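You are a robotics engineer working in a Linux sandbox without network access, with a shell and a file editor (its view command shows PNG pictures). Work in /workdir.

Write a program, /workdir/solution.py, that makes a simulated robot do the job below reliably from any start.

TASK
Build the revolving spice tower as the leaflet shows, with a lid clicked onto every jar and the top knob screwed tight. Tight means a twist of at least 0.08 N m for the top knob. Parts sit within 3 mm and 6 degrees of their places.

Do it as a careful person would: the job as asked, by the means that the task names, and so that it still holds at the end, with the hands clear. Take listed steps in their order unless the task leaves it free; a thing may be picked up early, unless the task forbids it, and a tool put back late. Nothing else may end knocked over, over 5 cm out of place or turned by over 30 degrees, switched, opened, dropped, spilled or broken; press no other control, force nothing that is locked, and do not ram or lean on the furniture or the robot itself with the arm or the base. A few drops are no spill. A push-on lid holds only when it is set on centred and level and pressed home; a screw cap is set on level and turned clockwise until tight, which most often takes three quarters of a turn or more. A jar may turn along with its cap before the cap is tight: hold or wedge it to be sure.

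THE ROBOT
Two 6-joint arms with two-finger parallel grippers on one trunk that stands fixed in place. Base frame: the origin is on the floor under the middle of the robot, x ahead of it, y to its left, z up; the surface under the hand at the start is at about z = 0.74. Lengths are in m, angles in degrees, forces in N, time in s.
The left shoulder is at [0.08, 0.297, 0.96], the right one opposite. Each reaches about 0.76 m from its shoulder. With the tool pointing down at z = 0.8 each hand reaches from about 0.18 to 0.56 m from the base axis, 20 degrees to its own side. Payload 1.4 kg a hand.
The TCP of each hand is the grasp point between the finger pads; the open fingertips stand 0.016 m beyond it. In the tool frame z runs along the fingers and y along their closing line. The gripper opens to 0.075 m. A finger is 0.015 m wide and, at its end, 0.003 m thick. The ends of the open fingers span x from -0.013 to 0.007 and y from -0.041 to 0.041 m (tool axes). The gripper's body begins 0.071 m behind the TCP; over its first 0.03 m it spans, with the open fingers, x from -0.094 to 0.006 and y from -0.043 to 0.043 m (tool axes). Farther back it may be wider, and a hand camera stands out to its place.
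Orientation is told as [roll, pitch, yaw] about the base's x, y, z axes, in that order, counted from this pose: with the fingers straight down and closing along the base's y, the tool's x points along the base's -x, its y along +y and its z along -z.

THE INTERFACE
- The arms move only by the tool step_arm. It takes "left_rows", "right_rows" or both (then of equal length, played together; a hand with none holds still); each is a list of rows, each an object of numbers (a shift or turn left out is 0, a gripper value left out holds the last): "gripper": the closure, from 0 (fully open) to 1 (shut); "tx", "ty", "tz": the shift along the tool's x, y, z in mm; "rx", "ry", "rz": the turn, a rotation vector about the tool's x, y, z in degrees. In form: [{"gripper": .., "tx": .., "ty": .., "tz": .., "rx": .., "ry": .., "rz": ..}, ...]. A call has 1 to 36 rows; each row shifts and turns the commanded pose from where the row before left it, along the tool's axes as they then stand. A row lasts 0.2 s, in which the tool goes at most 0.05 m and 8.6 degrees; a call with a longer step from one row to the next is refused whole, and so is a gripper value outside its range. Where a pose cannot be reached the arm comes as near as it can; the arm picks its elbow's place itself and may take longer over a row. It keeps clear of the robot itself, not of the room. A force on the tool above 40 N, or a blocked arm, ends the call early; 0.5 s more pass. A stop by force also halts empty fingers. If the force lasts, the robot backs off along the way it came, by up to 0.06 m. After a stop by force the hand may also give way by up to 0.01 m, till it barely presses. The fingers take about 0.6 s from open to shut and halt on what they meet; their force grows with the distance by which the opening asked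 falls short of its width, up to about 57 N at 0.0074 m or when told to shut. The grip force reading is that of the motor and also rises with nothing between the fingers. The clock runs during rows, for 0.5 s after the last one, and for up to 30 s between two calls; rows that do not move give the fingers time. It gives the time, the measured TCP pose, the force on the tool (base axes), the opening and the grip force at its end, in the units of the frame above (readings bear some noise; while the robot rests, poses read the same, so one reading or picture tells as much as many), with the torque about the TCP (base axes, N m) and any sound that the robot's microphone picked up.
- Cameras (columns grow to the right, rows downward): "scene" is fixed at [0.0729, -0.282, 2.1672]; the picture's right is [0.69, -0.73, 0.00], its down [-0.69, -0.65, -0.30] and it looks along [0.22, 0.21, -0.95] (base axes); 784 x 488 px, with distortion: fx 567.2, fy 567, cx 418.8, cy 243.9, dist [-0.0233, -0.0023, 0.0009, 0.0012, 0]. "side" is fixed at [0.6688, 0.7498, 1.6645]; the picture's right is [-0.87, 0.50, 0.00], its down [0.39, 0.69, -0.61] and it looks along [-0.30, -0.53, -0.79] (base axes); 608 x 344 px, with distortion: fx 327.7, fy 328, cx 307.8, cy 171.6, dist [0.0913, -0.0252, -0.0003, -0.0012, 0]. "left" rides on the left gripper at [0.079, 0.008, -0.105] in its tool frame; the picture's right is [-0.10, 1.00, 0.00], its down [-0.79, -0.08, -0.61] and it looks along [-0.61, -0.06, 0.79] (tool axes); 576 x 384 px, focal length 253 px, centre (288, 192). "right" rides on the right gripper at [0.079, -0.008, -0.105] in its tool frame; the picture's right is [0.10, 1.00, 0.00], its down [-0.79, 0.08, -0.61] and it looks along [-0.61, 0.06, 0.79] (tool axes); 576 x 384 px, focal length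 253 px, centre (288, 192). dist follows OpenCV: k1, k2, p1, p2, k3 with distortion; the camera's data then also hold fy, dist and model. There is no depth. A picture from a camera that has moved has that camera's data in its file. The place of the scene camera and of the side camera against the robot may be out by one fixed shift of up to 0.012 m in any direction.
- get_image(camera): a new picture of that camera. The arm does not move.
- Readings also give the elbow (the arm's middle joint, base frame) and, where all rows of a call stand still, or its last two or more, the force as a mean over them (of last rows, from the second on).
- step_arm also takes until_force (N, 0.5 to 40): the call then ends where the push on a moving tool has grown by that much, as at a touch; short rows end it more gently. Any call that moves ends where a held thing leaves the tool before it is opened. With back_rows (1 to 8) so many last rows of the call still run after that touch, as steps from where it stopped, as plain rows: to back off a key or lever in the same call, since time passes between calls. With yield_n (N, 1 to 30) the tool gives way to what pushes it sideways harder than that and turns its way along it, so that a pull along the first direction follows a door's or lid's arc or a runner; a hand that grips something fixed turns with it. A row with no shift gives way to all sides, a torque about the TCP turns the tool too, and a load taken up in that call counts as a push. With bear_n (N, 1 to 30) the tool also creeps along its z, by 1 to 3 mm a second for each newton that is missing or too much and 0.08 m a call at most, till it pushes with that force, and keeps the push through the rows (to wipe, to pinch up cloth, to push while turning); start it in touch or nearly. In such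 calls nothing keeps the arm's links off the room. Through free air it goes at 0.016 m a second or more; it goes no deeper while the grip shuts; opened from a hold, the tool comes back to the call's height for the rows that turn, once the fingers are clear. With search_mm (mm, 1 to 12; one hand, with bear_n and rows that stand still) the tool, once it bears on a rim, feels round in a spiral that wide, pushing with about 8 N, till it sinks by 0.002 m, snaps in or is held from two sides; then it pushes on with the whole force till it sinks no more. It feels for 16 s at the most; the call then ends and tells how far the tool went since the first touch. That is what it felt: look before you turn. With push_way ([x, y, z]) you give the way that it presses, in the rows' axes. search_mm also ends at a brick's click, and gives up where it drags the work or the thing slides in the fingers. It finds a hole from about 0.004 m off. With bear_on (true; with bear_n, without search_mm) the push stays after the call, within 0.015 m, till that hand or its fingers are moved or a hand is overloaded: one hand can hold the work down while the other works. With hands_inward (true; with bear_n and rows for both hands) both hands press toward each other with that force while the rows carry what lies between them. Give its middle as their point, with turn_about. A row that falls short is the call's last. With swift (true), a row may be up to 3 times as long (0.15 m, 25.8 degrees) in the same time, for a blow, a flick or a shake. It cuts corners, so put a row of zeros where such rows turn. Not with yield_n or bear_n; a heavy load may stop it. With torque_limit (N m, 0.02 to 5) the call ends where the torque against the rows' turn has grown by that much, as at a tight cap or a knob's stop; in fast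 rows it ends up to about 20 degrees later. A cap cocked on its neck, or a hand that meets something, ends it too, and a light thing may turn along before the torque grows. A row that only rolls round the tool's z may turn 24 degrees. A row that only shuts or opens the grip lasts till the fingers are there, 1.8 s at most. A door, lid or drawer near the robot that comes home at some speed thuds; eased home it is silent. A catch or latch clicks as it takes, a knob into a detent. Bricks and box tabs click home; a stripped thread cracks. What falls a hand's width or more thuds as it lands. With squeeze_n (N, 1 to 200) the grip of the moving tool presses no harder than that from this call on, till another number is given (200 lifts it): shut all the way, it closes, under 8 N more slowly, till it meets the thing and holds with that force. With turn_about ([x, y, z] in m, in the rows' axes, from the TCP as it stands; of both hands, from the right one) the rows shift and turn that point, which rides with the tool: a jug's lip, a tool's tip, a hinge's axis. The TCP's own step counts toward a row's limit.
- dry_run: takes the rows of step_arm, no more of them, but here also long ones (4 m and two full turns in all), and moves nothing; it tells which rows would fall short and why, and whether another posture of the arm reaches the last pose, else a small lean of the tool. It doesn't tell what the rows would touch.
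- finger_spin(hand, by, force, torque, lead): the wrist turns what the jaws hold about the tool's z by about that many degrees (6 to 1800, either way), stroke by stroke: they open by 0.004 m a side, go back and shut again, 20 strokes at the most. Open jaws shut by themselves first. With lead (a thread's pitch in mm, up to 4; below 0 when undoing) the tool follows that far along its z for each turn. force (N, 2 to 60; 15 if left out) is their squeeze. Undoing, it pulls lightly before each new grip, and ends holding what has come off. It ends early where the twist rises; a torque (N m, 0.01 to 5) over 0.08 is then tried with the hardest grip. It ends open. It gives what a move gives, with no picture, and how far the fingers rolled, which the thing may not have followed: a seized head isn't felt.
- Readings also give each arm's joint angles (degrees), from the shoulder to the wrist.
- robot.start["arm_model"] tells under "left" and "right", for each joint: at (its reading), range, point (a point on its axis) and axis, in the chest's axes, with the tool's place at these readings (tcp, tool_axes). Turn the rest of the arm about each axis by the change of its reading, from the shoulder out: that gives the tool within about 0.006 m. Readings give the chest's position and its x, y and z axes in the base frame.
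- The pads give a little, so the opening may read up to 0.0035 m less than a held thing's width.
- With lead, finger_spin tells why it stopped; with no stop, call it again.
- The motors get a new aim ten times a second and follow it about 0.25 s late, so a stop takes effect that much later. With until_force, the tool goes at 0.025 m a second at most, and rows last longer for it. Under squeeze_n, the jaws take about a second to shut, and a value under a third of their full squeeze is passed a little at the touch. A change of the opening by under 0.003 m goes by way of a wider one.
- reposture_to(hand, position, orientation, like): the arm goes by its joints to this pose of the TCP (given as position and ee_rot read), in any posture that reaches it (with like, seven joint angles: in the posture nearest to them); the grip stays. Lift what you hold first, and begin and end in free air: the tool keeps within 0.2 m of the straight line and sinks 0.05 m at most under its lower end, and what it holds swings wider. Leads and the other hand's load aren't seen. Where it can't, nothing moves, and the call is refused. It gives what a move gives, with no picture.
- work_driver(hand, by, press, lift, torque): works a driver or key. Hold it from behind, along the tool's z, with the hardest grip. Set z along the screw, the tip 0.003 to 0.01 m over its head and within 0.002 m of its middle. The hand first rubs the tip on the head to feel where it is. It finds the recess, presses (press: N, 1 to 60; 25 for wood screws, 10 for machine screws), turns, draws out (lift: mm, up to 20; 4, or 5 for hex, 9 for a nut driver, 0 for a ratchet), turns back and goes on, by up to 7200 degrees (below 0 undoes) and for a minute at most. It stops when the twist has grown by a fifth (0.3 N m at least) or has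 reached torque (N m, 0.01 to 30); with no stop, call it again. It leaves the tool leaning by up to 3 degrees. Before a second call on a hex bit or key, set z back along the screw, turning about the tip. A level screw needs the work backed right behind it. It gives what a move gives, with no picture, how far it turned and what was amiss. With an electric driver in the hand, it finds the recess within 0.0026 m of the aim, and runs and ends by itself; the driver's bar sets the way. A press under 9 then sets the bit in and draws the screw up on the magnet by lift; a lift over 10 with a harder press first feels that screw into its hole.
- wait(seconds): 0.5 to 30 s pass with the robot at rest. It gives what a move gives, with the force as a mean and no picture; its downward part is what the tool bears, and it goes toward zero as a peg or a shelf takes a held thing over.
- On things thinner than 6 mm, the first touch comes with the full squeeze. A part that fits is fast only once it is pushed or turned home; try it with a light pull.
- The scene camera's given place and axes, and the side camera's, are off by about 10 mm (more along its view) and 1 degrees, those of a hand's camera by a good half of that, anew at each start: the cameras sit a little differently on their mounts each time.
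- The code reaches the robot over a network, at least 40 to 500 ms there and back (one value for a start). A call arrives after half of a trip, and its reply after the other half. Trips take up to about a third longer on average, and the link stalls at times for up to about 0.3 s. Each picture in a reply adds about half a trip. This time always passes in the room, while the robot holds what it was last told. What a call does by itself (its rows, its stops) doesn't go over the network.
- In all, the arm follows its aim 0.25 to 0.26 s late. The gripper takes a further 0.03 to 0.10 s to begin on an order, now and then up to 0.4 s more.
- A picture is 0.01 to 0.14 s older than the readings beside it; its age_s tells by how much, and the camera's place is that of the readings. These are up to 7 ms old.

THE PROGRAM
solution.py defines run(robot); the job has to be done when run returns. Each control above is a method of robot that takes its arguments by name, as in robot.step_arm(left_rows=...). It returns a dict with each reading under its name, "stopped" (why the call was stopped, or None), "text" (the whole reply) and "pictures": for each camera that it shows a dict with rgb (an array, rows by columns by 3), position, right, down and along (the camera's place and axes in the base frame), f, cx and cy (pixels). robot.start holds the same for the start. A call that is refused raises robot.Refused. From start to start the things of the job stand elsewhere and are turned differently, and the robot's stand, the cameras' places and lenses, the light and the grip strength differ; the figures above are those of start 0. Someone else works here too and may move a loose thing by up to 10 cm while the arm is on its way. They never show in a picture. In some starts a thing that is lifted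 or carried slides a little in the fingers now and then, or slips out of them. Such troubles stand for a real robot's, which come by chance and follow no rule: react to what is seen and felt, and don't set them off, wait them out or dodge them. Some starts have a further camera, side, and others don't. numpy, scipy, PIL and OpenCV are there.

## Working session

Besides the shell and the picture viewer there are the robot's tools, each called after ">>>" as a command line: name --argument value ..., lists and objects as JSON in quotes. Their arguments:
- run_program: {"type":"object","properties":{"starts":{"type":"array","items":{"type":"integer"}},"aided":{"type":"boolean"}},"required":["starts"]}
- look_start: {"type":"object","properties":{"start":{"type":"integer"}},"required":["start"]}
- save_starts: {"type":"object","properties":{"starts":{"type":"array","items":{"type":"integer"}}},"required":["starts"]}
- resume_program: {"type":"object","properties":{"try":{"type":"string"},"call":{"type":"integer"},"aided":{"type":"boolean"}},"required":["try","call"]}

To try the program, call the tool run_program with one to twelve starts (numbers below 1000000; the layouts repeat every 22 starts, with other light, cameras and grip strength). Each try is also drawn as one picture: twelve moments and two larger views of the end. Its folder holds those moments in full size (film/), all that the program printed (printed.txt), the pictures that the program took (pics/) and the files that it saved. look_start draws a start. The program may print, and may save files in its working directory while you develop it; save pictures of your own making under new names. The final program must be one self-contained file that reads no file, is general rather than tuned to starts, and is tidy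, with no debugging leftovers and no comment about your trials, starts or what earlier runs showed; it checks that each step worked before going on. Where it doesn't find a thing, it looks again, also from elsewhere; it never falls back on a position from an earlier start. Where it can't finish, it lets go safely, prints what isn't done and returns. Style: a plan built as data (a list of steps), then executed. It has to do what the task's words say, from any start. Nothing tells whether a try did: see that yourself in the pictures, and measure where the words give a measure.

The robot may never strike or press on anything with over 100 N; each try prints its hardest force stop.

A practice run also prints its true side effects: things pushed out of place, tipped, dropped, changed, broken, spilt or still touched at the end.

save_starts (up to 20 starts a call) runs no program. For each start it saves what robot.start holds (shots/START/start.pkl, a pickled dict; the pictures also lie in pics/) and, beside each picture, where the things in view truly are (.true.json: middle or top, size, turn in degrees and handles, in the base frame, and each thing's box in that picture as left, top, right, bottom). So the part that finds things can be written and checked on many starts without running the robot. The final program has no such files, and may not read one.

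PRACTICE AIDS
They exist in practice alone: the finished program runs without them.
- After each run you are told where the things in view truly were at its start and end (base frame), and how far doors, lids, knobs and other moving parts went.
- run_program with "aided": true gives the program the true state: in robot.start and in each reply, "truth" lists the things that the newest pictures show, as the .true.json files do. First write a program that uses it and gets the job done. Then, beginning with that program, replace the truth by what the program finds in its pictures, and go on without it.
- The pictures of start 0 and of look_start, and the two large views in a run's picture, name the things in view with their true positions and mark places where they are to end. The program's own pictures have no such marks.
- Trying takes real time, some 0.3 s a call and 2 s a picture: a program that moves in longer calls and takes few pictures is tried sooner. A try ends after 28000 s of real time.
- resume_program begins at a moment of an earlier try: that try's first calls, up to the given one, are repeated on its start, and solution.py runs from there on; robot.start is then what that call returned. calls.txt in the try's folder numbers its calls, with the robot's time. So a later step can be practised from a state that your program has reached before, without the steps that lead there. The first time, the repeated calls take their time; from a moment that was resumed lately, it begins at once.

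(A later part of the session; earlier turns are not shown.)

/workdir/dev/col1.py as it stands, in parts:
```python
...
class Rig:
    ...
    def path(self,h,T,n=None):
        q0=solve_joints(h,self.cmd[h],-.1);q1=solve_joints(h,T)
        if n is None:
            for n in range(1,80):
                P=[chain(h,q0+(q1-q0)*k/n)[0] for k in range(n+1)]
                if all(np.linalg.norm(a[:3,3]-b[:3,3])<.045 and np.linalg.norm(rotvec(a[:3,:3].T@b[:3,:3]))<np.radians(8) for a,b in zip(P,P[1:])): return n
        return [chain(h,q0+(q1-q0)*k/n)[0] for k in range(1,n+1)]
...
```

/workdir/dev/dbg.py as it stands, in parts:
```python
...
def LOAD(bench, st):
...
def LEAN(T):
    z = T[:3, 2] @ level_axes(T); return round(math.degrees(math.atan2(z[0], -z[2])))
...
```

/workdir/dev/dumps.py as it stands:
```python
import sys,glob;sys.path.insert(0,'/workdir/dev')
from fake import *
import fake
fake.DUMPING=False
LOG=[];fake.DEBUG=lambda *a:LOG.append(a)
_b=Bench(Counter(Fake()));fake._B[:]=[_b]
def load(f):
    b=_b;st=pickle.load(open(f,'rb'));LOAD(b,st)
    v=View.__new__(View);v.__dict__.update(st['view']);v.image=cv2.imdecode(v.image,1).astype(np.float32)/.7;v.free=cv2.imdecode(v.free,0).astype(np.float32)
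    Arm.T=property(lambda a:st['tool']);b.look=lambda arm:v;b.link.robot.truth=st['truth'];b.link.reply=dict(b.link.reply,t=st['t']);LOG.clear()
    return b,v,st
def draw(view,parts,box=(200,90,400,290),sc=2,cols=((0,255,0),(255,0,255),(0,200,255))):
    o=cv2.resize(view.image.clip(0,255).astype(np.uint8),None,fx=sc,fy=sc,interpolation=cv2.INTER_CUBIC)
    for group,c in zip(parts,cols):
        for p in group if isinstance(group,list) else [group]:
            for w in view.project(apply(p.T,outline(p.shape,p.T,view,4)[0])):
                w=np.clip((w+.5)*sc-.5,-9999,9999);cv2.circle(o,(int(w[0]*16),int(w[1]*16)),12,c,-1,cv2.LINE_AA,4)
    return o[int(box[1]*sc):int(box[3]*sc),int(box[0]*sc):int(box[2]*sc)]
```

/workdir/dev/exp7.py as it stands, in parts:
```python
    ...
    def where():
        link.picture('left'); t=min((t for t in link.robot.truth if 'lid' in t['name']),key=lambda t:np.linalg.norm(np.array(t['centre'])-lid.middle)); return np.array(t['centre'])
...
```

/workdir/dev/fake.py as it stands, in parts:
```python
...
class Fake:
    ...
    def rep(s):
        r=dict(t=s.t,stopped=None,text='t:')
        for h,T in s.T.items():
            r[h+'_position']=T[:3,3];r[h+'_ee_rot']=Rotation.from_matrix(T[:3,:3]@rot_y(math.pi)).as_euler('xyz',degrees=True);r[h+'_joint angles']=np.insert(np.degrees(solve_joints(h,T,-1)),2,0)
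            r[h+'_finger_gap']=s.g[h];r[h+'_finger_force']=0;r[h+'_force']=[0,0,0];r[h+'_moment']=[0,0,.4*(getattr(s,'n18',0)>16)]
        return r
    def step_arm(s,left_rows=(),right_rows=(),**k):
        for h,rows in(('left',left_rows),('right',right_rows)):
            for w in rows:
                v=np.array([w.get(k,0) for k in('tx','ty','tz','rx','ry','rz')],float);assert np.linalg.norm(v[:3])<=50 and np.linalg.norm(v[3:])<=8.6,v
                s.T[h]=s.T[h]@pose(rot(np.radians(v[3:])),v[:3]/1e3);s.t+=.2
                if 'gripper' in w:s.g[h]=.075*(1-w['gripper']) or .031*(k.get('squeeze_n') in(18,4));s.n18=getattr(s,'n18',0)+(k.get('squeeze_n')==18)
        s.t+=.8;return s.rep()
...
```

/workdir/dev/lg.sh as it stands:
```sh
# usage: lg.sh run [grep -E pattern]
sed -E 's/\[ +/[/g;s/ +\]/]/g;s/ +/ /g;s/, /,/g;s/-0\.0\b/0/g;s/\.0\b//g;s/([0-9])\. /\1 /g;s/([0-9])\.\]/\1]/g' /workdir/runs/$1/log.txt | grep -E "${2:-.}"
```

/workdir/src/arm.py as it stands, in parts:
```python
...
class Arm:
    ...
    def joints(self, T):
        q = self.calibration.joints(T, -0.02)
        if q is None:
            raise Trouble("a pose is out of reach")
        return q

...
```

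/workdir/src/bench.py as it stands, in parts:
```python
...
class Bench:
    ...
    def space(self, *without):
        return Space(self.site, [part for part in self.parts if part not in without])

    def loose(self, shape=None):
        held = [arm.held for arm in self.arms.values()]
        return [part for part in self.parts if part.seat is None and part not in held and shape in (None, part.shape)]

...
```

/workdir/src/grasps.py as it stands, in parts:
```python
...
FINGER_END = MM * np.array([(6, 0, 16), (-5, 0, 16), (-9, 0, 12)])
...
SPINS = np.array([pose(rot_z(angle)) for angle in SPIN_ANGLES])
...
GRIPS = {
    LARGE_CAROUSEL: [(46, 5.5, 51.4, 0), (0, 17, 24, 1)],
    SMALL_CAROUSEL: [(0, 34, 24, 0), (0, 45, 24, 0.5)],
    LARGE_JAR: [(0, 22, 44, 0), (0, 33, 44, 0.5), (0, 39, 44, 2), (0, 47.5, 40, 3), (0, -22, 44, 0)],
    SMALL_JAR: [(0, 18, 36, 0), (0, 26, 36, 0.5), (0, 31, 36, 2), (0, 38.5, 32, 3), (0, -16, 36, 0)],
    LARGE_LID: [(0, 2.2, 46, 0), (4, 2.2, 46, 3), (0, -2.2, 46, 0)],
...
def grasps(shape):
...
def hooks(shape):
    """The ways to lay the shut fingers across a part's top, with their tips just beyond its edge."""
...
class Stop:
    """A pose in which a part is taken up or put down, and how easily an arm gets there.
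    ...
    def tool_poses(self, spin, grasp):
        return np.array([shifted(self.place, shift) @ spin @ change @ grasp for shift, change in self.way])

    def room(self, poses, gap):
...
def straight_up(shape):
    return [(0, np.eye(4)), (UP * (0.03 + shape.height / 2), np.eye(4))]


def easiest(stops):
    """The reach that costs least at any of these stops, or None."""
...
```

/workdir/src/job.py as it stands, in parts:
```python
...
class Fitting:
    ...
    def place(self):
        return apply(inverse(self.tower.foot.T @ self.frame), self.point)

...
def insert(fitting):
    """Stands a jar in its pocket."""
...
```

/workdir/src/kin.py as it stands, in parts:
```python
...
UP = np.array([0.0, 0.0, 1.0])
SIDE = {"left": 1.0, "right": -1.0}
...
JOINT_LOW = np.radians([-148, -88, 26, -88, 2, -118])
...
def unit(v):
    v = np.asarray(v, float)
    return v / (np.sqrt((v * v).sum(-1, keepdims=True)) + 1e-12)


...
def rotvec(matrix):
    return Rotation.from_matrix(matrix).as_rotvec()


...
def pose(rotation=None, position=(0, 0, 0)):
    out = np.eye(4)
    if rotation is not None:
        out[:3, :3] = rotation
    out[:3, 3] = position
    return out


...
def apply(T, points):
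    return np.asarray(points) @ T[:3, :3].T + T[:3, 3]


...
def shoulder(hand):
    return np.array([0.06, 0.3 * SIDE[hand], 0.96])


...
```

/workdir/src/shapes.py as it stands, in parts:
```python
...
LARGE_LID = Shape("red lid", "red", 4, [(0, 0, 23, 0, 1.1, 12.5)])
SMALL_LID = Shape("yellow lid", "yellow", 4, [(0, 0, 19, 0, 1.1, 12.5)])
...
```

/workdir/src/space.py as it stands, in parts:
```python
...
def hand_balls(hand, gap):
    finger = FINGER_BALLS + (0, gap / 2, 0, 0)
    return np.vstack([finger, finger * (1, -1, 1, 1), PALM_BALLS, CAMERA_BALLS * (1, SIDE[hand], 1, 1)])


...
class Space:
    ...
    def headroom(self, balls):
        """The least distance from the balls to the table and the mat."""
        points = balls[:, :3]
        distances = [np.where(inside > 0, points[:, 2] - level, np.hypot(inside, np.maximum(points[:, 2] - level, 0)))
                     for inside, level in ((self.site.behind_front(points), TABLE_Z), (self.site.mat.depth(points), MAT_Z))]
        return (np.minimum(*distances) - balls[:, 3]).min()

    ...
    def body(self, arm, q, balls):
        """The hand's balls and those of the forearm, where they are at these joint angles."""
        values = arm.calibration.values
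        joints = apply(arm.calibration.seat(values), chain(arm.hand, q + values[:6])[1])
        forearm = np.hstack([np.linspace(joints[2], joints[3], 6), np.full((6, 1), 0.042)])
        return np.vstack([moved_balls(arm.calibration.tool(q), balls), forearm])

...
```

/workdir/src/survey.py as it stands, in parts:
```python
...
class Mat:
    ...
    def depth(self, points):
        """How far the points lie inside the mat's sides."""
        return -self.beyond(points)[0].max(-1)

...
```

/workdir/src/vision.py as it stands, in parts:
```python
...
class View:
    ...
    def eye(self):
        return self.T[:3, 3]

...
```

```bash
cd /workdir; cat src/calibration.py src/survey.py
```

```text
# ---------------------------------------------------------------- where a hand truly is

STIFFNESS = np.array([80.0, 80, 80, 10, 10, 10])
LINK_MASS = np.array([1.2, 0.85, 0.45, 1.0]) * np.array(
    [[1, 1, 1, 1], [1, 1, 1, 1], [0, 1, 1, 1], [0, 0, 1, 1], [0, 0, 0, 1], [0, 0, 0, 1]])
FULL_GAP, PAD = 0.075, np.array([0, 0, 0.009])

# Edges of the open left gripper that its camera sees: both ends, in mm along the tool's axes.
FINGER_EDGES = MM * np.array([
    (5.7, -39.6, 15.9, 5.5, -38.5, 15.9), (5.6, -44.5, -7.9, 5.7, -40.6, 13.6),
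    (5.6, -62.4, -52.0, 5.8, -47.2, -16.3), (5.6, -62.8, -59.2, 5.5, -62.9, -55.1),
    (-41.0, -62.1, -61.3, 3.2, -62.2, -61.3), (-8.9, -37.3, 12.4, -43.4, -39.4, -24.8),
    (2.5, -38.0, 17.1, -4.7, -37.6, 16.0), (5.5, 38.5, 16.0, 5.8, 39.6, 15.9),
    (5.6, 40.7, 13.4, 5.6, 44.4, -6.9), (5.7, 46.5, -14.6, 5.6, 59.8, -46.0),
    (4.2, 62.0, -50.9, 3.8, 62.3, -65.4), (-0.6, 63.0, -68.1, -38.5, 63.1, -68.0),
    (-42.8, 39.3, -24.5, -8.4, 37.3, 12.7), (-3.6, 37.6, 16.3, 2.7, 37.9, 17.0),
    (6.2, 7.5, -63.1, 6.2, 20.7, -63.1), (1.7, 2.2, -68.0, 1.9, 2.0, -64.1),
    (-1.5, -20.4, -69.5, -1.4, -4.1, -69.6)]).reshape(-1, 2, 3)
FINGER_CORNERS = MM * np.array([(6, 0, 17), (6, 4, 17), (-8, 0, 14), (-8, 4, 14), (6, 26, -52),
                                (6, 26, -70), (6, 0, -70), (-90, 0, -70), (-90, 26, -70)])
PALM_CORNERS = MM * np.array([(7, 63, -62), (7, -63, -62), (7, 63, -130), (7, -63, -130)])


def gravity(hand, q):
    """The torque of the arm's own weight on each joint."""
    tool, points, axes = chain(hand, q)
    centres = np.vstack([(points[1:4] + points[2:5]) / 2, points[4] + tool[:3, :3] @ (0.015, 0, 0.05)])
    levers = LINK_MASS @ centres - LINK_MASS.sum(1)[:, None] * points
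    return 9.81 * (levers[:, 0] * axes[:, 1] - levers[:, 1] * axes[:, 0])


class Calibration:
    """How an arm differs from its readings: joint zeros, sag, play, the shoulder's seat, the tool's length."""

    USUAL = np.r_[np.radians([0, 0, 0, 0, 0, 0, 0, .05, .015, .19, .81, .38, .15, .04, .02, .09, .08, .13]),
                  0, 0, 0, 0, 0, 0, .0006, 0, -.0012]
    SPREAD = np.r_[np.radians([1, 1, 1, 2.5, 1.5, 2, .01, .02, .02, .1, .2, .3, .05, .03, .03, .05, .05, .08]),
                   .008, .008, .008, .01, .012, .0001, .0005, .0005, .001]

    def __init__(self, hand, mount):
        self.hand, self.mount = hand, mount
        self.values = self.USUAL.copy()

    def seat(self, values):
        turn = rot(values[21:24])
        return pose(turn, values[18:21] + shoulder(self.hand) - turn @ shoulder(self.hand))

    def bend(self, q, drive, values):
        torque = gravity(self.hand, q) - drive
        return values[:6] + values[6:12] * torque + values[12:18] * np.tanh(torque / 0.3)

    def tool(self, q, drive=0.0, values=None):
        """The true tool pose at the motor angles q, where the motors pull with drive beyond the arm's weight."""
        values = self.values if values is None else values
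        bent = q + self.bend(q, drive, values)
        return self.seat(values) @ chain(self.hand, bent)[0] @ pose(None, values[24:])

    def joints(self, T, margin=0.0):
        """The motor angles that put the true tool at T, or None."""
        bent = solve_joints(self.hand, inverse(self.seat(self.values)) @ T @ pose(None, -self.values[24:]), -0.1)
        if bent is None:
            return None
        q = bent - self.bend(bent - self.values[:6], 0.0, self.values)
        return q if min(spare(q).min(), spare(bent).min()) > margin else None

    def fit_mount(self, views):
        """Places the camera on the hand by the outline of the open fingers."""
        view = copy.copy(views[0])
        view.image = 100 * np.log(np.mean([v.image for v in views], 0) + 15)
        view.T = self.mount
        ends = FINGER_EDGES * (1, SIDE[self.hand], 1)
        counts = np.clip(np.linalg.norm(view.project(ends[:, 1]) - view.project(ends[:, 0]), axis=1) / 5, 2, 10)
        points = np.vstack([np.linspace(a, b, int(n)) for (a, b), n in zip(ends, counts)])
        tangents = np.repeat(unit(ends[:, 1] - ends[:, 0]) * SIDE[self.hand], counts.astype(int), 0)
        normals = view.normals(points, tangents)[1]
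        grey, shift = view.image @ GREY, np.zeros(3)
        for step, count, width in ((0.002, 14, 5), (0.0007, 4, 2.5)):
            shifts = shift + grid(*[np.arange(-count, count + 1) * step] * 3)
            uv = view.project(points - shifts[:, None])
            rise = sample(grey, uv + width * normals) - sample(grey, uv - width * normals)
            shift = shifts[rise.clip(-30, 40).mean(1).argmax()]
        view.T = shifted(self.mount, shift)
        view.image = np.mean([v.image for v in views], 0)
        prior = 1 / np.array([0.01] * 3 + [0.008] * 3) ** 2
        for reach in (7, 7, 5, 5, 4, 3, 3, 3):
            uv, normals = view.normals(points, tangents)
            offset, contrast = find_edges(view, uv, normals, np.full(len(uv), RIM), -GREY, reach)
            weight = view.shows(uv) * (contrast > 8) / (1 + (4 * offset / reach) ** 2) / 0.3 ** 2
            slope = view.slopes(points, normals)
            J = -np.c_[slope, np.cross(points - view.eye, slope)]
            view.T = nudged(view.T, np.linalg.solve(J.T * weight @ J + np.diag(prior),
                                                    J.T * weight @ offset - prior * difference(view.T, self.mount)))
        self.mount = view.T

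    def cover_hand(self, view, gap):
        tool = view.T @ inverse(self.mount)
        for side in (-1, 1):
            view.cover(apply(tool, (FINGER_CORNERS + (0, gap / 2, 0)) * (1, side, 1)))
        view.cover(apply(tool, PALM_CORNERS))

# ---------------------------------------------------------------- making all cameras agree

FIRM = 1e-5


class Mat:
    """The grey mat; T is the middle of its top."""

    HALF = np.array([0.15, 0.38])

    def __init__(self, T):
        self.T = T

    def edges(self, view):
        eye = apply(inverse(self.T), view.eye)
        corners = np.array([(1, -1, 0), (-1, -1, 0), (-1, 1, 0), (1, 1, 0)]) * (*self.HALF, 0)
        points, tangents = [], []
        for a, b in zip(corners, np.roll(corners, -1, 0)):
            from_outside = np.cross(b - a, eye - a)[2] > 0
            points.append(np.linspace(a, b, 42)[1:-1] + from_outside * UP * (TABLE_Z - MAT_Z))
            tangents.append(np.tile(unit(b - a), (40, 1)))
        return np.vstack(points), np.vstack(tangents), np.full(160, RIM), np.float32(TINTS["mat"])

    def in_sight(self, view):
        return True

    def beyond(self, points):
        local = (np.asarray(points)[..., :2] - self.T[:2, 3]) @ self.T[:2, :2]
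        return np.abs(local) - self.HALF, np.sign(local)

    def depth(self, points):
        """How far the points lie inside the mat's sides."""
        return -self.beyond(points)[0].max(-1)

    def outward(self, point):
        """The level direction that leads from the mat to a point near its edge."""
        beyond, sign = self.beyond(point)
        return self.T[:3, :2] @ unit(sign * (np.maximum(beyond, 0) + 1e-6 * (beyond == beyond.max())))


class Sighting:
    """Points of a thing, and the lines (pixel place and normal) on which a view shows them."""

    def __init__(self, view, thing, points, uv, normals, noise):
        self.view, self.thing, self.points, self.uv, self.normals, self.noise = view, thing, points, uv, normals, noise

    def misses(self):
        """The misses in pixels, and how they grow with a nudge of the camera and of the thing."""
        points = apply(self.thing.T, self.points)
        slope = self.view.slopes(points, self.normals)
        return (((self.view.project(points) - self.uv) * self.normals).sum(1),
                -np.hstack([slope, np.cross(points - self.view.eye, slope)]),
                np.hstack([slope, np.cross(points - self.thing.T[:3, 3], slope)]))


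def open_edges(view, thing, others):
    """The edges of a thing that nothing hides: points, pixel places, normals, kinds and tint."""
    points, tangents, kinds, tint = thing.edges(view)
    world = apply(thing.T, points)
    uv, normals = view.normals(world, tangents @ thing.T[:3, :3].T)
    keep = view.shows(uv)
    rays = unit(world - view.eye)
    for other in others:
        if other is not thing and keep.any():
            near = np.linalg.norm(np.cross(rays, other.middle - view.eye), axis=1) < other.shape.radius + other.shape.height / 2
            if near.any():
                keep[near] &= ~hidden(other.shape, other.T, world[near], view.eye, MM)
    return points[keep], uv[keep], normals[keep], kinds[keep], tint


def sight(view, thing, others, reach):
    """Finds a thing's edges within reach pixels of where they are expected; None if too few show."""
    if not thing.in_sight(view):
        return None
    points, uv, normals, kinds, tint = open_edges(view, thing, others)
    if len(points) < 8:
        return None
    offset, contrast = find_edges(view, uv, normals, kinds, tint, reach)
    keep = contrast > 4
    if keep.sum() < 8:
        return None
    noise = np.hypot(0.4, 6 / contrast[keep]) * max(1.0, keep.sum() / 40) ** 0.25
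    return Sighting(view, thing, points[keep], (uv + offset[:, None] * normals)[keep], normals[keep], noise)


def lid_blobs(view):
    """The shape and pixel place of every whole blob with a lid's colour and size."""
    found = []
    for shape in (LARGE_LID, SMALL_LID):
        mask = (colour_share(view.image, shape.colour) > 0.5).astype(np.uint8)
        mask = cv2.morphologyEx(mask, cv2.MORPH_OPEN, np.ones((3, 3)))
        for contour in cv2.findContours(mask, cv2.RETR_EXTERNAL, cv2.CHAIN_APPROX_NONE)[0]:
            uv = contour[:, 0].astype(float)
            if len(uv) < 20 or not view.shows(uv).all() or (view.rays(uv)[:, 2] > -0.45).any():
                continue
            flat = view.on_plane(uv, MAT_Z + 0.004)[:, :2].astype(np.float32)
            middle, sides, _ = cv2.minAreaRect(flat / MM)
            sides = np.array(sides) * MM / (2 * shape.radius)
            if sides.min() > 0.75 and sides.max() < 1.6 and cv2.contourArea(flat) > 1.9 * shape.radius ** 2:
                found.append((shape, view.project([middle[0] * MM, middle[1] * MM, MAT_Z + 0.004])))
    return found


def find_mat(view):
    """The grey mat, from the overhead view."""
    step = 0.003
    xs, ys = np.arange(0.1, 0.85, step), np.arange(-0.75, 0.75, step)
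    uv = view.project(grid(xs, ys, [MAT_Z]).reshape(len(xs), len(ys), 3))
    warm = cv2.GaussianBlur(warmth(sample(view.image, uv)), (0, 0), 1)
    slope = np.hypot(*np.gradient(warm))
    best = (0, None)
    for limit in np.arange(-0.05, 0.25, 0.02):
        mask = cv2.morphologyEx(((warm < limit) & view.shows(uv)).astype(np.uint8), cv2.MORPH_OPEN, np.ones((9, 9)))
        for contour in cv2.findContours(mask, cv2.RETR_EXTERNAL, cv2.CHAIN_APPROX_NONE)[0]:
            box = cv2.minAreaRect(contour)
            short, long = np.sort(box[1]) * step
            if 0.25 < short < 0.35 and 0.65 < long < 0.85:
                corners = cv2.boxPoints(box)
                on_sides = np.mean([abs(cv2.pointPolygonTest(corners, (float(u), float(v)), True)) < 2
                                    for u, v in contour[::8, 0]])
                filled = cv2.contourArea(cv2.convexHull(contour)) / np.prod(box[1])
                sharp = np.median(slope[contour[:, 0, 1], contour[:, 0, 0]])
                best = max(best, (on_sides * sharp * filled ** 4, corners), key=lambda b: b[0])
    if best[1] is None:
        return None
    corners = best[1][:, ::-1] * step + (xs[0], ys[0])
    long = max(corners[1] - corners[0], corners[2] - corners[1], key=np.linalg.norm)
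    return Mat(pose(rot_z(-math.atan(long[0] / long[1])), (*corners.mean(0), MAT_Z)))


class Survey:
    """Adjusts the arms' calibrations, the cameras and the things seen until all pictures agree."""

    FIXED_CAMERA = np.array([0.012] * 3 + [0.018] * 3)
    HAND_CAMERA = np.array([0.0004] * 3 + [0.0015] * 3)

    def __init__(self, views, calibrations, mat):
        self.views, self.calibrations, self.mat = views, calibrations, mat

    def expected(self, view):
        """Where the calibration puts a hand's camera, and how that moves with each of its values."""
        cal = self.calibrations[view.camera]
        T = cal.tool(view.q, view.drive) @ cal.mount
        moves = [difference(cal.tool(view.q, view.drive, cal.values + step) @ cal.mount, T)
                 for step in 1e-5 * np.eye(len(cal.values))]
        return T, np.array(moves).T / 1e-5

    def match_lids(self, hand, lids):
        """Pairs the lid blobs in a hand's views with the lids, as one error of the arm best explains."""
        pairs, spread = [], self.calibrations[hand].SPREAD
        for view in (v for v in self.views if v.camera == hand):
            by_values = self.expected(view)[1] * spread
            for number, (shape, uv) in enumerate(lid_blobs(view)):
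                for lid in (l for l in lids if l.shape is shape):
                    seen = Sighting(view, lid, np.tile(UP * shape.height / 2, (2, 1)), uv, np.eye(2), 1.5)
                    miss, by_camera, by_lid = seen.misses()
                    x, y = lid.place[:2] - (0.45, 0)
                    by_scene = by_lid[:, :2] @ [[0.03, 0, -0.02 * y, 0.02 * x], [0, 0.03, 0.02 * x, 0.02 * y]]
                    pairs.append((seen, (id(view), number), miss, np.hstack([by_camera @ by_values, by_scene])))
        if not pairs:
            return []
        misses, slopes = np.array([p[2] for p in pairs]), np.array([p[3] for p in pairs])
        same_blob = np.array([[a[1] == b[1] for a in pairs] for b in pairs])
        best = (0, [])
        for first in range(len(pairs)):
            error, cover = np.zeros(slopes.shape[2]), np.eye(slopes.shape[2])
            left, chosen, merit = np.ones(len(pairs), bool), [], 0
            while left.any():
                miss = misses + slopes @ error
                doubt = np.linalg.inv(slopes @ cover @ slopes.transpose(0, 2, 1) + 4.0 ** 2 * np.eye(2))
                surprise = np.where(left, np.einsum("ni,nij,nj->n", miss, doubt, miss), np.inf)
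                k = surprise.argmin() if chosen else first
                if surprise[k] > 12:
                    break
                gain = cover @ slopes[k].T @ doubt[k]
                error, cover = error - gain @ miss[k], cover - gain @ slopes[k] @ cover
                chosen.append(pairs[k][0])
                merit += 12 - surprise[k]
                left &= ~same_blob[k]
            best = max(best, (merit, chosen), key=lambda b: b[0])
        return best[1]

    def adjust(self, sightings, slack, tolerance, rounds=2):
        """Gauss-Newton over everything; slack tells how far each thing may be nudged in a round."""
        hands = [h for h in self.calibrations if any(v.camera == h for v in self.views)]
        slack = {**slack, self.mat: (1, 1, FIRM, FIRM, FIRM, 1)}
        items = self.views + list(slack)
        index = {id(item): np.arange(6) + 6 * k for k, item in enumerate(items)}
        width = len(Calibration.USUAL)
        index.update({h: np.arange(width) + 6 * len(items) + width * k for k, h in enumerate(hands)})
        size = 6 * len(items) + width * len(hands)
        for _ in range(rounds):
            H, g = np.zeros((size, size)), np.zeros(size)

            def add(keys, J, miss, weight):
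                at = np.concatenate([index[key] for key in keys])
                H[np.ix_(at, at)] += J.T * weight @ J
                g[at] += J.T * weight @ miss

            for seen in sightings:
                miss, by_camera, by_thing = seen.misses()
                add((id(seen.view), id(seen.thing)), np.hstack([by_camera, by_thing]), miss,
                    1 / (1 + (miss / tolerance) ** 2) / seen.noise ** 2)
            for view in self.views:
                if view.camera in hands:
                    T, by_values = self.expected(view)
                    add((id(view), view.camera), np.hstack([np.eye(6), -by_values]), difference(view.T, T),
                        self.HAND_CAMERA ** -2)
                else:
                    add((id(view),), np.eye(6), difference(view.T, view.given), self.FIXED_CAMERA ** -2)
            for hand in hands:
                cal = self.calibrations[hand]
                add((hand,), np.eye(width), cal.values - cal.USUAL, cal.SPREAD ** -2)
            for thing, loose in slack.items():
                add((id(thing),), np.eye(6), np.zeros(6), np.asarray(loose) ** -2.0)
            step = -np.linalg.solve(H, g)
            for item in items:
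                item.T = nudged(item.T, step[index[id(item)]])
            for hand in hands:
                self.calibrations[hand].values += step[index[hand]]

    def polish(self, slack, reaches):
        """Adjusts everything to the edges of the mat and of these parts."""
        for reach in reaches:
            sightings = [seen for view in self.views for thing in [*slack, self.mat]
                         if (seen := sight(view, thing, slack, reach))]
            self.adjust(sightings, slack, reach / 4)
        return sightings

    def begin(self, overhead):
        """A first calibration, on the lids and the sides of the mat."""
        lids, sightings = [], []
        for shape, uv in lid_blobs(overhead):
            lid = Part(shape, pose(None, overhead.on_plane(uv, MAT_Z + 0.003) - UP * shape.height / 2))
            lid.T[2, 3] = np.interp(self.mat.depth(lid.place), (-0.02, 0.005), (TABLE_Z, MAT_Z))
            lids.append(lid)
            sightings.append(Sighting(overhead, lid, np.tile(UP * shape.height / 2, (2, 1)), uv, np.eye(2), 0.7))
        for hand in self.calibrations:
            sightings += self.match_lids(hand, lids)
        lids = [lid for lid in lids if sum(seen.thing is lid for seen in sightings) > 1]
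        sightings = [seen for seen in sightings if seen.thing in lids]
        sightings.append(sight(overhead, self.mat, lids, 8))
        slack = {lid: (1, 1, FIRM, FIRM, FIRM, FIRM) for lid in lids}
        for tolerance in (100, 10, 3):
            self.adjust(sightings, slack, tolerance)
        for lid in lids:
            if -0.03 < self.mat.depth(lid.place) < 0.01:
                slack[lid] = (1, 1, 0.003, 0.1, 0.1, FIRM)
        return self.polish(slack, (10, 6, 4, 3))
```

```bash
cd /workdir; python - <<'E'
import sys;sys.path.insert(0,'dev');from ed import *
sub('/workdir/dev/fake.py',("if 'gripper' in w:s.g[h]=.075*(1-w['gripper'])","if 'gripper' in w:s.g[h]=.075*(1-w['gripper']) or .031*(k.get('squeeze_n') in(18,4));s.n18=getattr(s,'n18',0)+(k.get('squeeze_n')==18)"),("r[h+'_moment']=[0,0,0]","r[h+'_moment']=[0,0,.4*(getattr(s,'n18',0)>16)]"))
E
timeout 250 python dev/fake.py 019_start47 p20 2>&1 | tail -8 | cut -c1-200; cd dev; timeout 200 python far3.py
```

```text
266 stroke 11 True 0.0
282 stroke 12 True 0.0
299 stroke 13 True 0.0
315 stroke 14 True 0.0
332 stroke 15 True 0.0
343 stroke 16 True 0.4
353 END
 real 1.826847791671753
019_start58/p09 0.737913423111757 [0.78 0.12 0.74] [-10.18   3.63  -0.94   1.51 -16.67  -0.  ] [ 1.19 -0.04 -0.56 -4.52 -1.13 -1.97] [0.04 0.27 0.  ]
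0 2 0.4468666192315458 0.0 None
0.004 11 0.5898291859376401 0.0 None
0.008 28 0.6901866753310345 [ 16.  92.  29.  -4.  82. -62.] [ 16.49 -25.71   5.19] 680.0 None
0.012 64 0.925775242284037 [ 16.  90.  34.  -7.  82. -62.] [ 16.49 -25.71   5.19] 680.0 None
0.02 195 0.9999987483435184 [ 13.  92.  29.  -4.  79. -63.] [28.58 -0.45  5.19] 680.0 None
019_start48/p18 0.7167231714178606 [ 0.77 -0.41  0.74] [  6.94  -1.23  -5.12  -1.38 -14.2   -0.  ] [-0.41  0.02 -0.52  2.68 -0.93  0.8 ] [ 0.06 -0.39  0.  ]
0 761 0.9999996016636046 [ -8.  83.  41. -10.  81. -46.] [26.05  6.74  5.86] 640.0 None
0.004 881 0.9999996016636046 [ -7.  85.  31.   1.  87. -23.] [24.64  9.93  5.77] 600.0 None
0.008 1018 0.9999999537365726 [ -8.  84.  33.   0.  86. -24.] [27.26  2.13  5.77] 600.0 (52, np.float64(3.453785605518526))
0.012 1181 0.9999999537365726 [ -8.  82.  38.  -2.  86. -24.] [27.26  2.13  5.77] 600.0 (52, np.float64(3.453785605518526))
0.02 1474 0.9999999659623654 [ -8.  79.  45.  -6.  86. -24.] [27.26  2.13  5.77] 600.0 (52, np.float64(3.453785605518526))
```

```bash
cd /workdir; bash dev/lg.sh 020_start48 | tail -40 | cut -c1-180; sed -n 1,75p src/finder.py
```

```text
76 resumed /workdir/runs/019_start48/p01.pkl 75.7
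87 lean 40 0 40 tip 2.26 cam [37.99 27.26] [-0.2,0.4,2.3]
89 lean 40 -6 40 tip 2.413 cam [38.01 27.3] [-1.2,-1.2,4.4]
90 lean 40 -12 40 tip 2.623 cam [38.11 27.41] [-5.9,-2.1,7.9]
102 lean 62 0 62 tip 27.257 cam [3.89 0.13] [-1.8,-2,1.6]
104 lean 62 -6 62 tip 20.033 cam [-3.23 -7] [-3.7,-0.8,1]
106 lean 62 -12 62 tip 20.812 cam [-3.03 -6.72] [-3.3,-1.7,4.5]
107 lean 62 -18 62 tip 20.928 cam [-2.76 -6.47] [-6.2,-1.5,9.8]
109 lean 62 -24 62 tip 20.757 cam [-2.94 -6.65] [-9.8,-4.4,16.7]
120 lean 76 0 76 tip 63.136 cam [1.37 2.13] [-1.3,-1.1,1.3]
122 lean 76 -6 76 tip 60.609 cam [-1.64 -0.83] [-2.9,-1.1,4.3]
123 lean 76 -12 76 tip 61.498 cam [-1.56 -0.65] [-7.8,-2.2,11.7]
125 lean 76 -18 77 tip 62.983 cam [-1.43 -0.36] [-8.3,-4.1,15]
126 lean 76 -24 77 tip 63.251 cam [-1.46 -0.35] [-12.5,-5.8,22.7]
145 drag 20 2 [-8 -3 0] [5.1,1.6,1]
157 drag 20 6 [-6 -1 0] [4.1,1.6,2.5]
170 drag 48 3 [0 0 0] [3.1,1.1,1.7]
177 descend [[0.7,0.7,1.1]]
185 pinch 9 6 43.5 43.5 [-9 -3 0]
194 descend [[-0.3,1.2,1.1],[-0.5,0.3,1.3]]
202 pinch 12 6 41.8 41.6 [-12 -2 0]
217 descend [[2.2,-0.2,2.1],[0.6,-0.4,1.7],[-2,-0.5,1.2],[-1.7,-1.5,1.4]]
227 pinch 14 6 0 0 [14 1 0]
243 descend [[-1.7,0.9,1.5],[1.7,1,1.6],[-2.6,1,1.4],[0.8,1.1,1.2]]
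250 pinch 12 200 0 0 [101 33 0]
263 descend [[-0.3,-1.3,1.3],[-0.6,-1,1.1],[0.3,-0.8,1.1]]
272 pinch 16 6 0 0 [17 3 0]
278 descend [[-0.5,-0.1,1.2]]
288 pinch 18 6 0 0 [22 5 0]
295 END

# ---------------------------------------------------------------- finding the parts

LEAFLET_HALF, LEAFLET_PROFILE = 0.22, ((-0.005, 0), (0.13, 0.28), (0.22, 0))

class Site:
    """The table, the mat on it and the leaflet that stands behind the mat."""

    def __init__(self, overhead, mat):
        self.mat = mat
        self.middle = mat.T[:3, 3]
        self.xs = self.middle[0] + np.arange(-0.3, 0.37, 0.004)
        self.ys = self.middle[1] + np.arange(-0.63, 0.63, 0.004)
        self.floor = grid(self.xs, self.ys, [TABLE_Z]).reshape(len(self.xs), len(self.ys), 3)
        uv = overhead.project(self.floor)
        colours, shown = sample(overhead.image, uv), overhead.shows(uv)
        wood = self.opened((warmth(colours) > 0.25) & shown, 3)
        self.front = self.near_edge(wood)
        bare = ~wood & shown
        self.leaflet = self.tent(bare & (self.floor[..., 0] > self.middle[0]) & (mat.depth(self.floor) < -0.01)
                                 & (np.abs(self.floor[..., 1] - self.middle[1]) < 0.4))
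        self.floor[..., 2] = self.ground(self.floor)

    @staticmethod
    def opened(mask, size):
        return cv2.morphologyEx(mask.astype(np.uint8), cv2.MORPH_OPEN, np.ones((size, size))) > 0

    def near_edge(self, mask):
        """The two ends of the straight side that a patch on the table turns to the robot."""
        points = np.array([(self.xs[column.argmax()], y) for column, y in zip(mask.T, self.ys) if column.any()])
        lines = zip(points[::3], points[len(points) // 3::3])
        x, y = points[max((np.abs((points - a) @ (unit(b - a)[::-1] * (1, -1))) < 0.006 for a, b in lines), key=sum)].T
        return np.stack([np.polyval(np.polyfit(y, x, 1), y[[0, -1]]), y[[0, -1]]], 1)

    def tent(self, pale):
        """The leaflet's frame: x runs backward from the middle of its lower edge."""
        patches = cv2.findContours(np.uint8(self.opened(pale, 3)), cv2.RETR_EXTERNAL, cv2.CHAIN_APPROX_SIMPLE)[0]
        if not patches or cv2.contourArea(paper := max(patches, key=cv2.contourArea)) < 500:
            return pose(None, (*self.middle[:2] + (0.19, 0), TABLE_Z))
        a, b = self.near_edge(cv2.fillConvexPoly(np.zeros(pale.shape, np.uint8), cv2.convexHull(paper), 1))
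        return pose(rot_z(math.atan2(a[0] - b[0], b[1] - a[1])), (*(a + b) / 2, TABLE_Z))

    def cover_leaflet(self, view):
        corners = apply(self.leaflet, [(x, y * LEAFLET_HALF, z) for x, z in LEAFLET_PROFILE for y in np.linspace(-1, 1, 9)])
        ahead = (corners - view.eye) @ view.T[:3, 2] > 0.02
        if ahead.sum() > 2:
            view.cover(corners[ahead])

    def ground(self, points):
        return np.where(self.mat.depth(points) > 0, MAT_Z, TABLE_Z)

    def behind_front(self, points):
        (x0, y0), (x1, y1) = self.front
        return points[..., 0] - x0 - (points[..., 1] - y0) * (x1 - x0) / (y1 - y0)

    def inside_table(self, points):
        return np.min([self.behind_front(points), points[..., 1] - self.ys[0], self.ys[-1] - points[..., 1]], 0)

    def postures(self, shape, middle):
        """Groups of poses in which a part may rest about here: standing, astride the mat's edge, on its side."""
        depth = self.mat.depth(middle)
        spins = [rot_z(a) for a in np.radians(np.arange(0, 90, 6) if len(shape.pockets) else [0])]
        levels = [MAT_Z] * int(depth > -0.025) + [TABLE_Z] * int(depth < 0.025 - shape.base)
        standing = [pose(spin, (*middle[:2], z)) for z in levels for spin in spins]
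        if -shape.base - 0.03 < depth < 0.015:
            for span in (1.05, 1.35, 1.8):
                tilt = math.asin(min((MAT_Z - TABLE_Z) / (span * shape.base), 0.5))
                R = rot(np.cross(UP, self.mat.outward(middle)) * tilt)
                place = (*middle[:2] - R[:2, 2] * shape.height / 2, TABLE_Z + shape.base * math.sin(tilt))
                standing += [pose(R @ spin, place) for spin in spins]
        yield standing
        if shape.radius < shape.height < 0.1:
            turns = [rot_z(a) @ rot_y(math.pi / 2) for a in np.radians(np.arange(0, 360, 15))]
            yield [pose(R, (*middle[:2], z + shape.radius) - R[:, 2] * shape.height / 2) for z in levels for R in turns]
```

```bash
cd /workdir; grep -h "out of reach" runs/01[789]*/log.txt | cut -c1-260 | sort | uniq | head -12; ls shots | tr '\n' ' '
```

```text
1368 TEXT ["right hand out of reach, approached as far as the arm can: row 7 (row 7: the arm would meet the robot's body; short by 0.003 m and 0.0 degrees)"] [ 64.6   31.49 108.62   7.31  73.7  -23.39]
1368 TROUBLE the right arm was stopped: out of reach ['fetch', 'pick', 'go', 'travel', 'fly', 'follow', 'play']
163 TEXT ["right hand out of reach, approached as far as the arm can: row 7 (row 7: the arm would meet the robot's body; short by 0.003 m and 0.0 degrees)"] [ 64.63  31.28 109.22   6.92  74.09 -22.6 ]
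164 TROUBLE the right arm was stopped: out of reach 25 ['proceed', 'fetch', 'pick', 'go', 'travel', 'fly', 'follow', 'play']
0 1 10 11 12 13 14 15 16 17 18 19 2 20 21 3 4 5 6 7 8 9 
```

```bash
cd /workdir/dev; cat > far4.py <<'E'
from dumps import *
from dumps import _b as b
import dumps
LOAD(b,pickle.load(open('/workdir/runs/019_start58/p09.pkl','rb')))
far=lambda p:min(np.linalg.norm((p.place-shoulder(h))[:2]) for h in SIDE)
part=max(b.loose(LARGE_LID)+b.loose(SMALL_LID),key=far);arm=b.arms['left']
print(part.place,part.axis,b.site.mat.depth(part.place),[(p.shape.name,p.place.round(2)) for p in b.parts if np.linalg.norm(p.place-part.place)<.25 and p.seat is None])
inward=unit((shoulder(arm.hand)-part.place)*(1,1,0));options=hooks(part.shape);stroke=inward*.05
behind=np.array([SPINS[:,:3,:3]@unit(apply(h.T,FINGER_END[0])*(1,1,0))@-inward for h in options])
way=[(s,np.eye(4)) for s in (0,stroke,stroke+UP*.03,UP*.03)]
for low in (26,20,15):
    JOINT_LOW[2]=math.radians(low)
    s=Stop(arm,b.space(part),pose(None,part.top),options,way,np.where(behind>0,12*(1-behind),np.inf))
    print(low,np.isfinite(s.costs).sum())
    for r,c in np.argwhere(np.isfinite(s.costs))[:12]:
        P=s.tool_poses(SPINS[c],options[r].T);balls=hand_balls('left',0.0)
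        qs=[arm.calibration.joints(T,-.1) for T in P]
        print(' ',round(behind[r,c],2),np.degrees(qs[0]).round(),round(math.degrees(math.acos(-P[0][2,2]))),[(round(s.space.headroom(B:=s.space.body(arm,q,balls))*1e3),round(s.space.room(B)*1e3)) for q in qs])
E
python far4.py; python - <<'E'
import json,glob,numpy as np
for s in (14,4,9,19,20):
    T={}
    for f in glob.glob(f'/workdir/shots/{s}/**/*.true.json',recursive=True):
        d=json.load(open(f)); d=d if isinstance(d,list) else d.get('things',d)
        for t in d: T[tuple(t['centre'])]=t['name']
    print(s,sorted([(round(min(np.hypot(c[0]-.06,c[1]-y) for y in(.3,-.3)),3),n,c) for c,n in T.items()])[-2:])
E
grep -h "^[0-9]* plan\|far" /workdir/runs/018_start36/log.txt | head
```

```text
[0.78 0.12 0.74] [-0.  0.  1.] -0.05910412738175308 [('red lid', array([0.78, 0.12, 0.74]))]
26 2
  0.45 [ 13.  94.  29.  -4. 113.  92.] 68 [(0, 40), (0, 40), (30, 40), (30, 40)]
  0.41 [ 13.  94.  29.  -4.  67. -88.] 68 [(0, 15), (0, 32), (30, 34), (30, 16)]
20 11
  0.56 [ 11.  95.  26.  -4. 105.  88.] 68 [(0, 40), (0, 40), (30, 40), (30, 40)]
  0.45 [ 13.  94.  29.  -4. 113.  92.] 68 [(0, 40), (0, 40), (30, 40), (30, 40)]
  0.33 [ 15.  95.  25.   0. 122.  96.] 68 [(0, 40), (0, 40), (30, 40), (30, 40)]
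  0.29 [ 11.  96.  23.   2.  58. -93.] 68 [(0, 19), (0, 34), (30, 36), (30, 19)]
  0.41 [ 13.  94.  29.  -4.  67. -88.] 68 [(0, 15), (0, 32), (30, 34), (30, 16)]
  0.53 [ 15.  94.  28.  -5.  75. -84.] 68 [(0, 10), (0, 31), (30, 33), (30, 13)]
  0.59 [ 11.  96.  25.  -8. 105.  67.] 72 [(-19, 40), (-19, 40), (11, 40), (11, 40)]
  0.48 [ 13.  95.  27.  -8. 113.  70.] 72 [(-19, 40), (-19, 40), (11, 40), (11, 40)]
  0.36 [ 15.  97.  21.  -3. 122.  74.] 72 [(-19, 39), (-19, 40), (11, 40), (11, 40)]
  0.45 [ 12.  95.  27.  -7.  66. -66.] 72 [(-6, 16), (-6, 33), (24, 34), (24, 17)]
  0.56 [ 14.  95.  26.  -8.  75. -63.] 72 [(-6, 12), (-6, 31), (24, 33), (24, 14)]
15 12
  0.56 [ 11.  95.  26.  -4. 105.  88.] 68 [(0, 40), (0, 40), (30, 40), (30, 40)]
  0.45 [ 13.  94.  29.  -4. 113.  92.] 68 [(0, 40), (0, 40), (30, 40), (30, 40)]
  0.33 [ 15.  95.  25.   0. 122.  96.] 68 [(0, 40), (0, 40), (30, 40), (30, 40)]
  0.29 [ 11.  96.  23.   2.  58. -93.] 68 [(0, 19), (0, 34), (30, 36), (30, 19)]
  0.41 [ 13.  94.  29.  -4.  67. -88.] 68 [(0, 15), (0, 32), (30, 34), (30, 16)]
  0.53 [ 15.  94.  28.  -5.  75. -84.] 68 [(0, 10), (0, 31), (30, 33), (30, 13)]
  0.59 [ 11.  96.  25.  -8. 105.  67.] 72 [(-19, 40), (-19, 40), (11, 40), (11, 40)]
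  0.48 [ 13.  95.  27.  -8. 113.  70.] 72 [(-19, 40), (-19, 40), (11, 40), (11, 40)]
  0.36 [ 15.  97.  21.  -3. 122.  74.] 72 [(-19, 39), (-19, 40), (11, 40), (11, 40)]
  0.33 [ 10. 100.  16.   0.  58. -70.] 72 [(-1, 20), (-4, 35), (24, 36), (26, 20)]
  0.45 [ 12.  95.  27.  -7.  66. -66.] 72 [(-6, 16), (-6, 33), (24, 34), (24, 17)]
  0.56 [ 14.  95.  26.  -8.  75. -63.] 72 [(-6, 12), (-6, 31), (24, 33), (24, 14)]
14 [(np.float64(0.699), 'large spice jar', (0.758, 0.335, 0.767)), (np.float64(0.727), 'large spice jar lid', (0.769, 0.138, 0.746))]
4 [(np.float64(0.533), 'large carousel', (0.578, 0.175, 0.764)), (np.float64(0.57), 'spice tower foot', (0.56, -0.026, 0.838))]
9 [(np.float64(0.546), 'spice tower foot', (0.54, 0.04, 0.838)), (np.float64(0.68), 'large spice jar lid', (0.735, 0.384, 0.746))]
19 [(np.float64(0.586), 'large spice jar lid', (0.639, 0.388, 0.746)), (np.float64(0.705), 'large spice jar lid', (0.757, 0.193, 0.746))]
20 [(np.float64(0.55), 'large spice jar lid', (0.602, 0.393, 0.746)), (np.float64(0.697), 'large spice jar lid', (0.756, 0.331, 0.746))]
80 plan large carousel [0.64 0.06 0.75] [-0. -0.  1.] 2.874 [('right', 48, 48, 48)]
205 plan large jar [ 0.37 -0.14  0.74] [-0. -0.  1.] 2.756 [('right', 40, 40, 40)]
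237 plan large jar [0.45 0.17 0.75] [-0. -0.  1.] 3.87 [('right', 40, 40, 40)]
253 plan large jar [0.45 0.17 0.75] [-0. -0.  1.] 2.912 [('right', 40, 40, 40)]
288 plan large jar [0.4  0.05 0.74] [-0.23 -0.    0.97] 4.094 [('right', 36, 48, 36)]
304 plan large jar [0.4  0.05 0.74] [-0.23 -0.    0.97] 3.139 [('right', 36, 48, 36)]
337 plan large jar [0.77 0.32 0.74] [-0.  0.  1.] 5.251 [('left', 60, 60, 60)]
352 plan large jar [0.77 0.32 0.74] [-0.  0.  1.] 5.251 [('left', 60, 60, 60)]
384 plan large jar [0.77 0.32 0.74] [-0.  0.  1.] 5.251 [('left', 60, 60, 60)]
384 plan large jar [0.77 0.32 0.74] [-0.  0.  1.] 5.251 [('left', 60, 60, 60)]
```

```bash
cd /workdir/dev; cat > far5.py <<'E'
from dumps import *
from dumps import _b as b
LOAD(b,pickle.load(open('/workdir/runs/019_start58/p09.pkl','rb')))
far=lambda p:min(np.linalg.norm((p.place-shoulder(h))[:2]) for h in SIDE)
part=max(b.loose(LARGE_LID)+b.loose(SMALL_LID),key=far);arm=b.arms['left']
print(part.place*1e3,b.site.mat.T[:3,3]*1e3,np.degrees(rotvec(b.site.mat.T[:3,:3])),b.site.leaflet[:3,3]*1e3,np.degrees(rotvec(b.site.leaflet[:3,:3])))
for grip in [(0,2.2),(4,2.2),(4,6),(8,6)]:
  GRIPS[LARGE_LID]=[(*grip,46,0)];grasps.cache_clear();out=[]
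  for y in (.12,.16,.2,.25,.3):
    edge=next(x for x in np.arange(.7,.8,.001) if b.site.mat.depth(np.array([x,y,0]))<-.023)
    for x in np.arange(.78,.70,-.002):
        g=easiest([Stop(arm,b.space(part),pose(None,(x,y,.74)),grasps(part.shape),straight_up(part.shape))])
        if g: break
    out.append((y,round(edge*1e3),round(x*1e3),g and LEAN(g.T)))
  print(grip,out)
E
python far5.py
```

```text
[776.14 122.08 740.  ] [ 561.36 -121.08  748.99] [ 0.    0.   -1.32] [ 755.43 -153.86  740.  ] [0.   0.   3.05]
(0, 2.2) [(0.12, 740, 700, None), (0.16, 741, 734, 52), (0.2, 742, 742, 52), (0.25, 743, 748, 52), (0.3, 700, 750, 52)]
(4, 2.2) [(0.12, 740, 700, None), (0.16, 741, 738, 52), (0.2, 742, 746, 52), (0.25, 743, 752, 52), (0.3, 700, 754, 52)]
(4, 6) [(0.12, 740, 728, 52), (0.16, 741, 738, 52), (0.2, 742, 746, 52), (0.25, 743, 760, 56), (0.3, 700, 766, 56)]
(8, 6) [(0.12, 740, 732, 52), (0.16, 741, 742, 52), (0.2, 742, 750, 52), (0.25, 743, 764, 56), (0.3, 700, 770, 56)]
```

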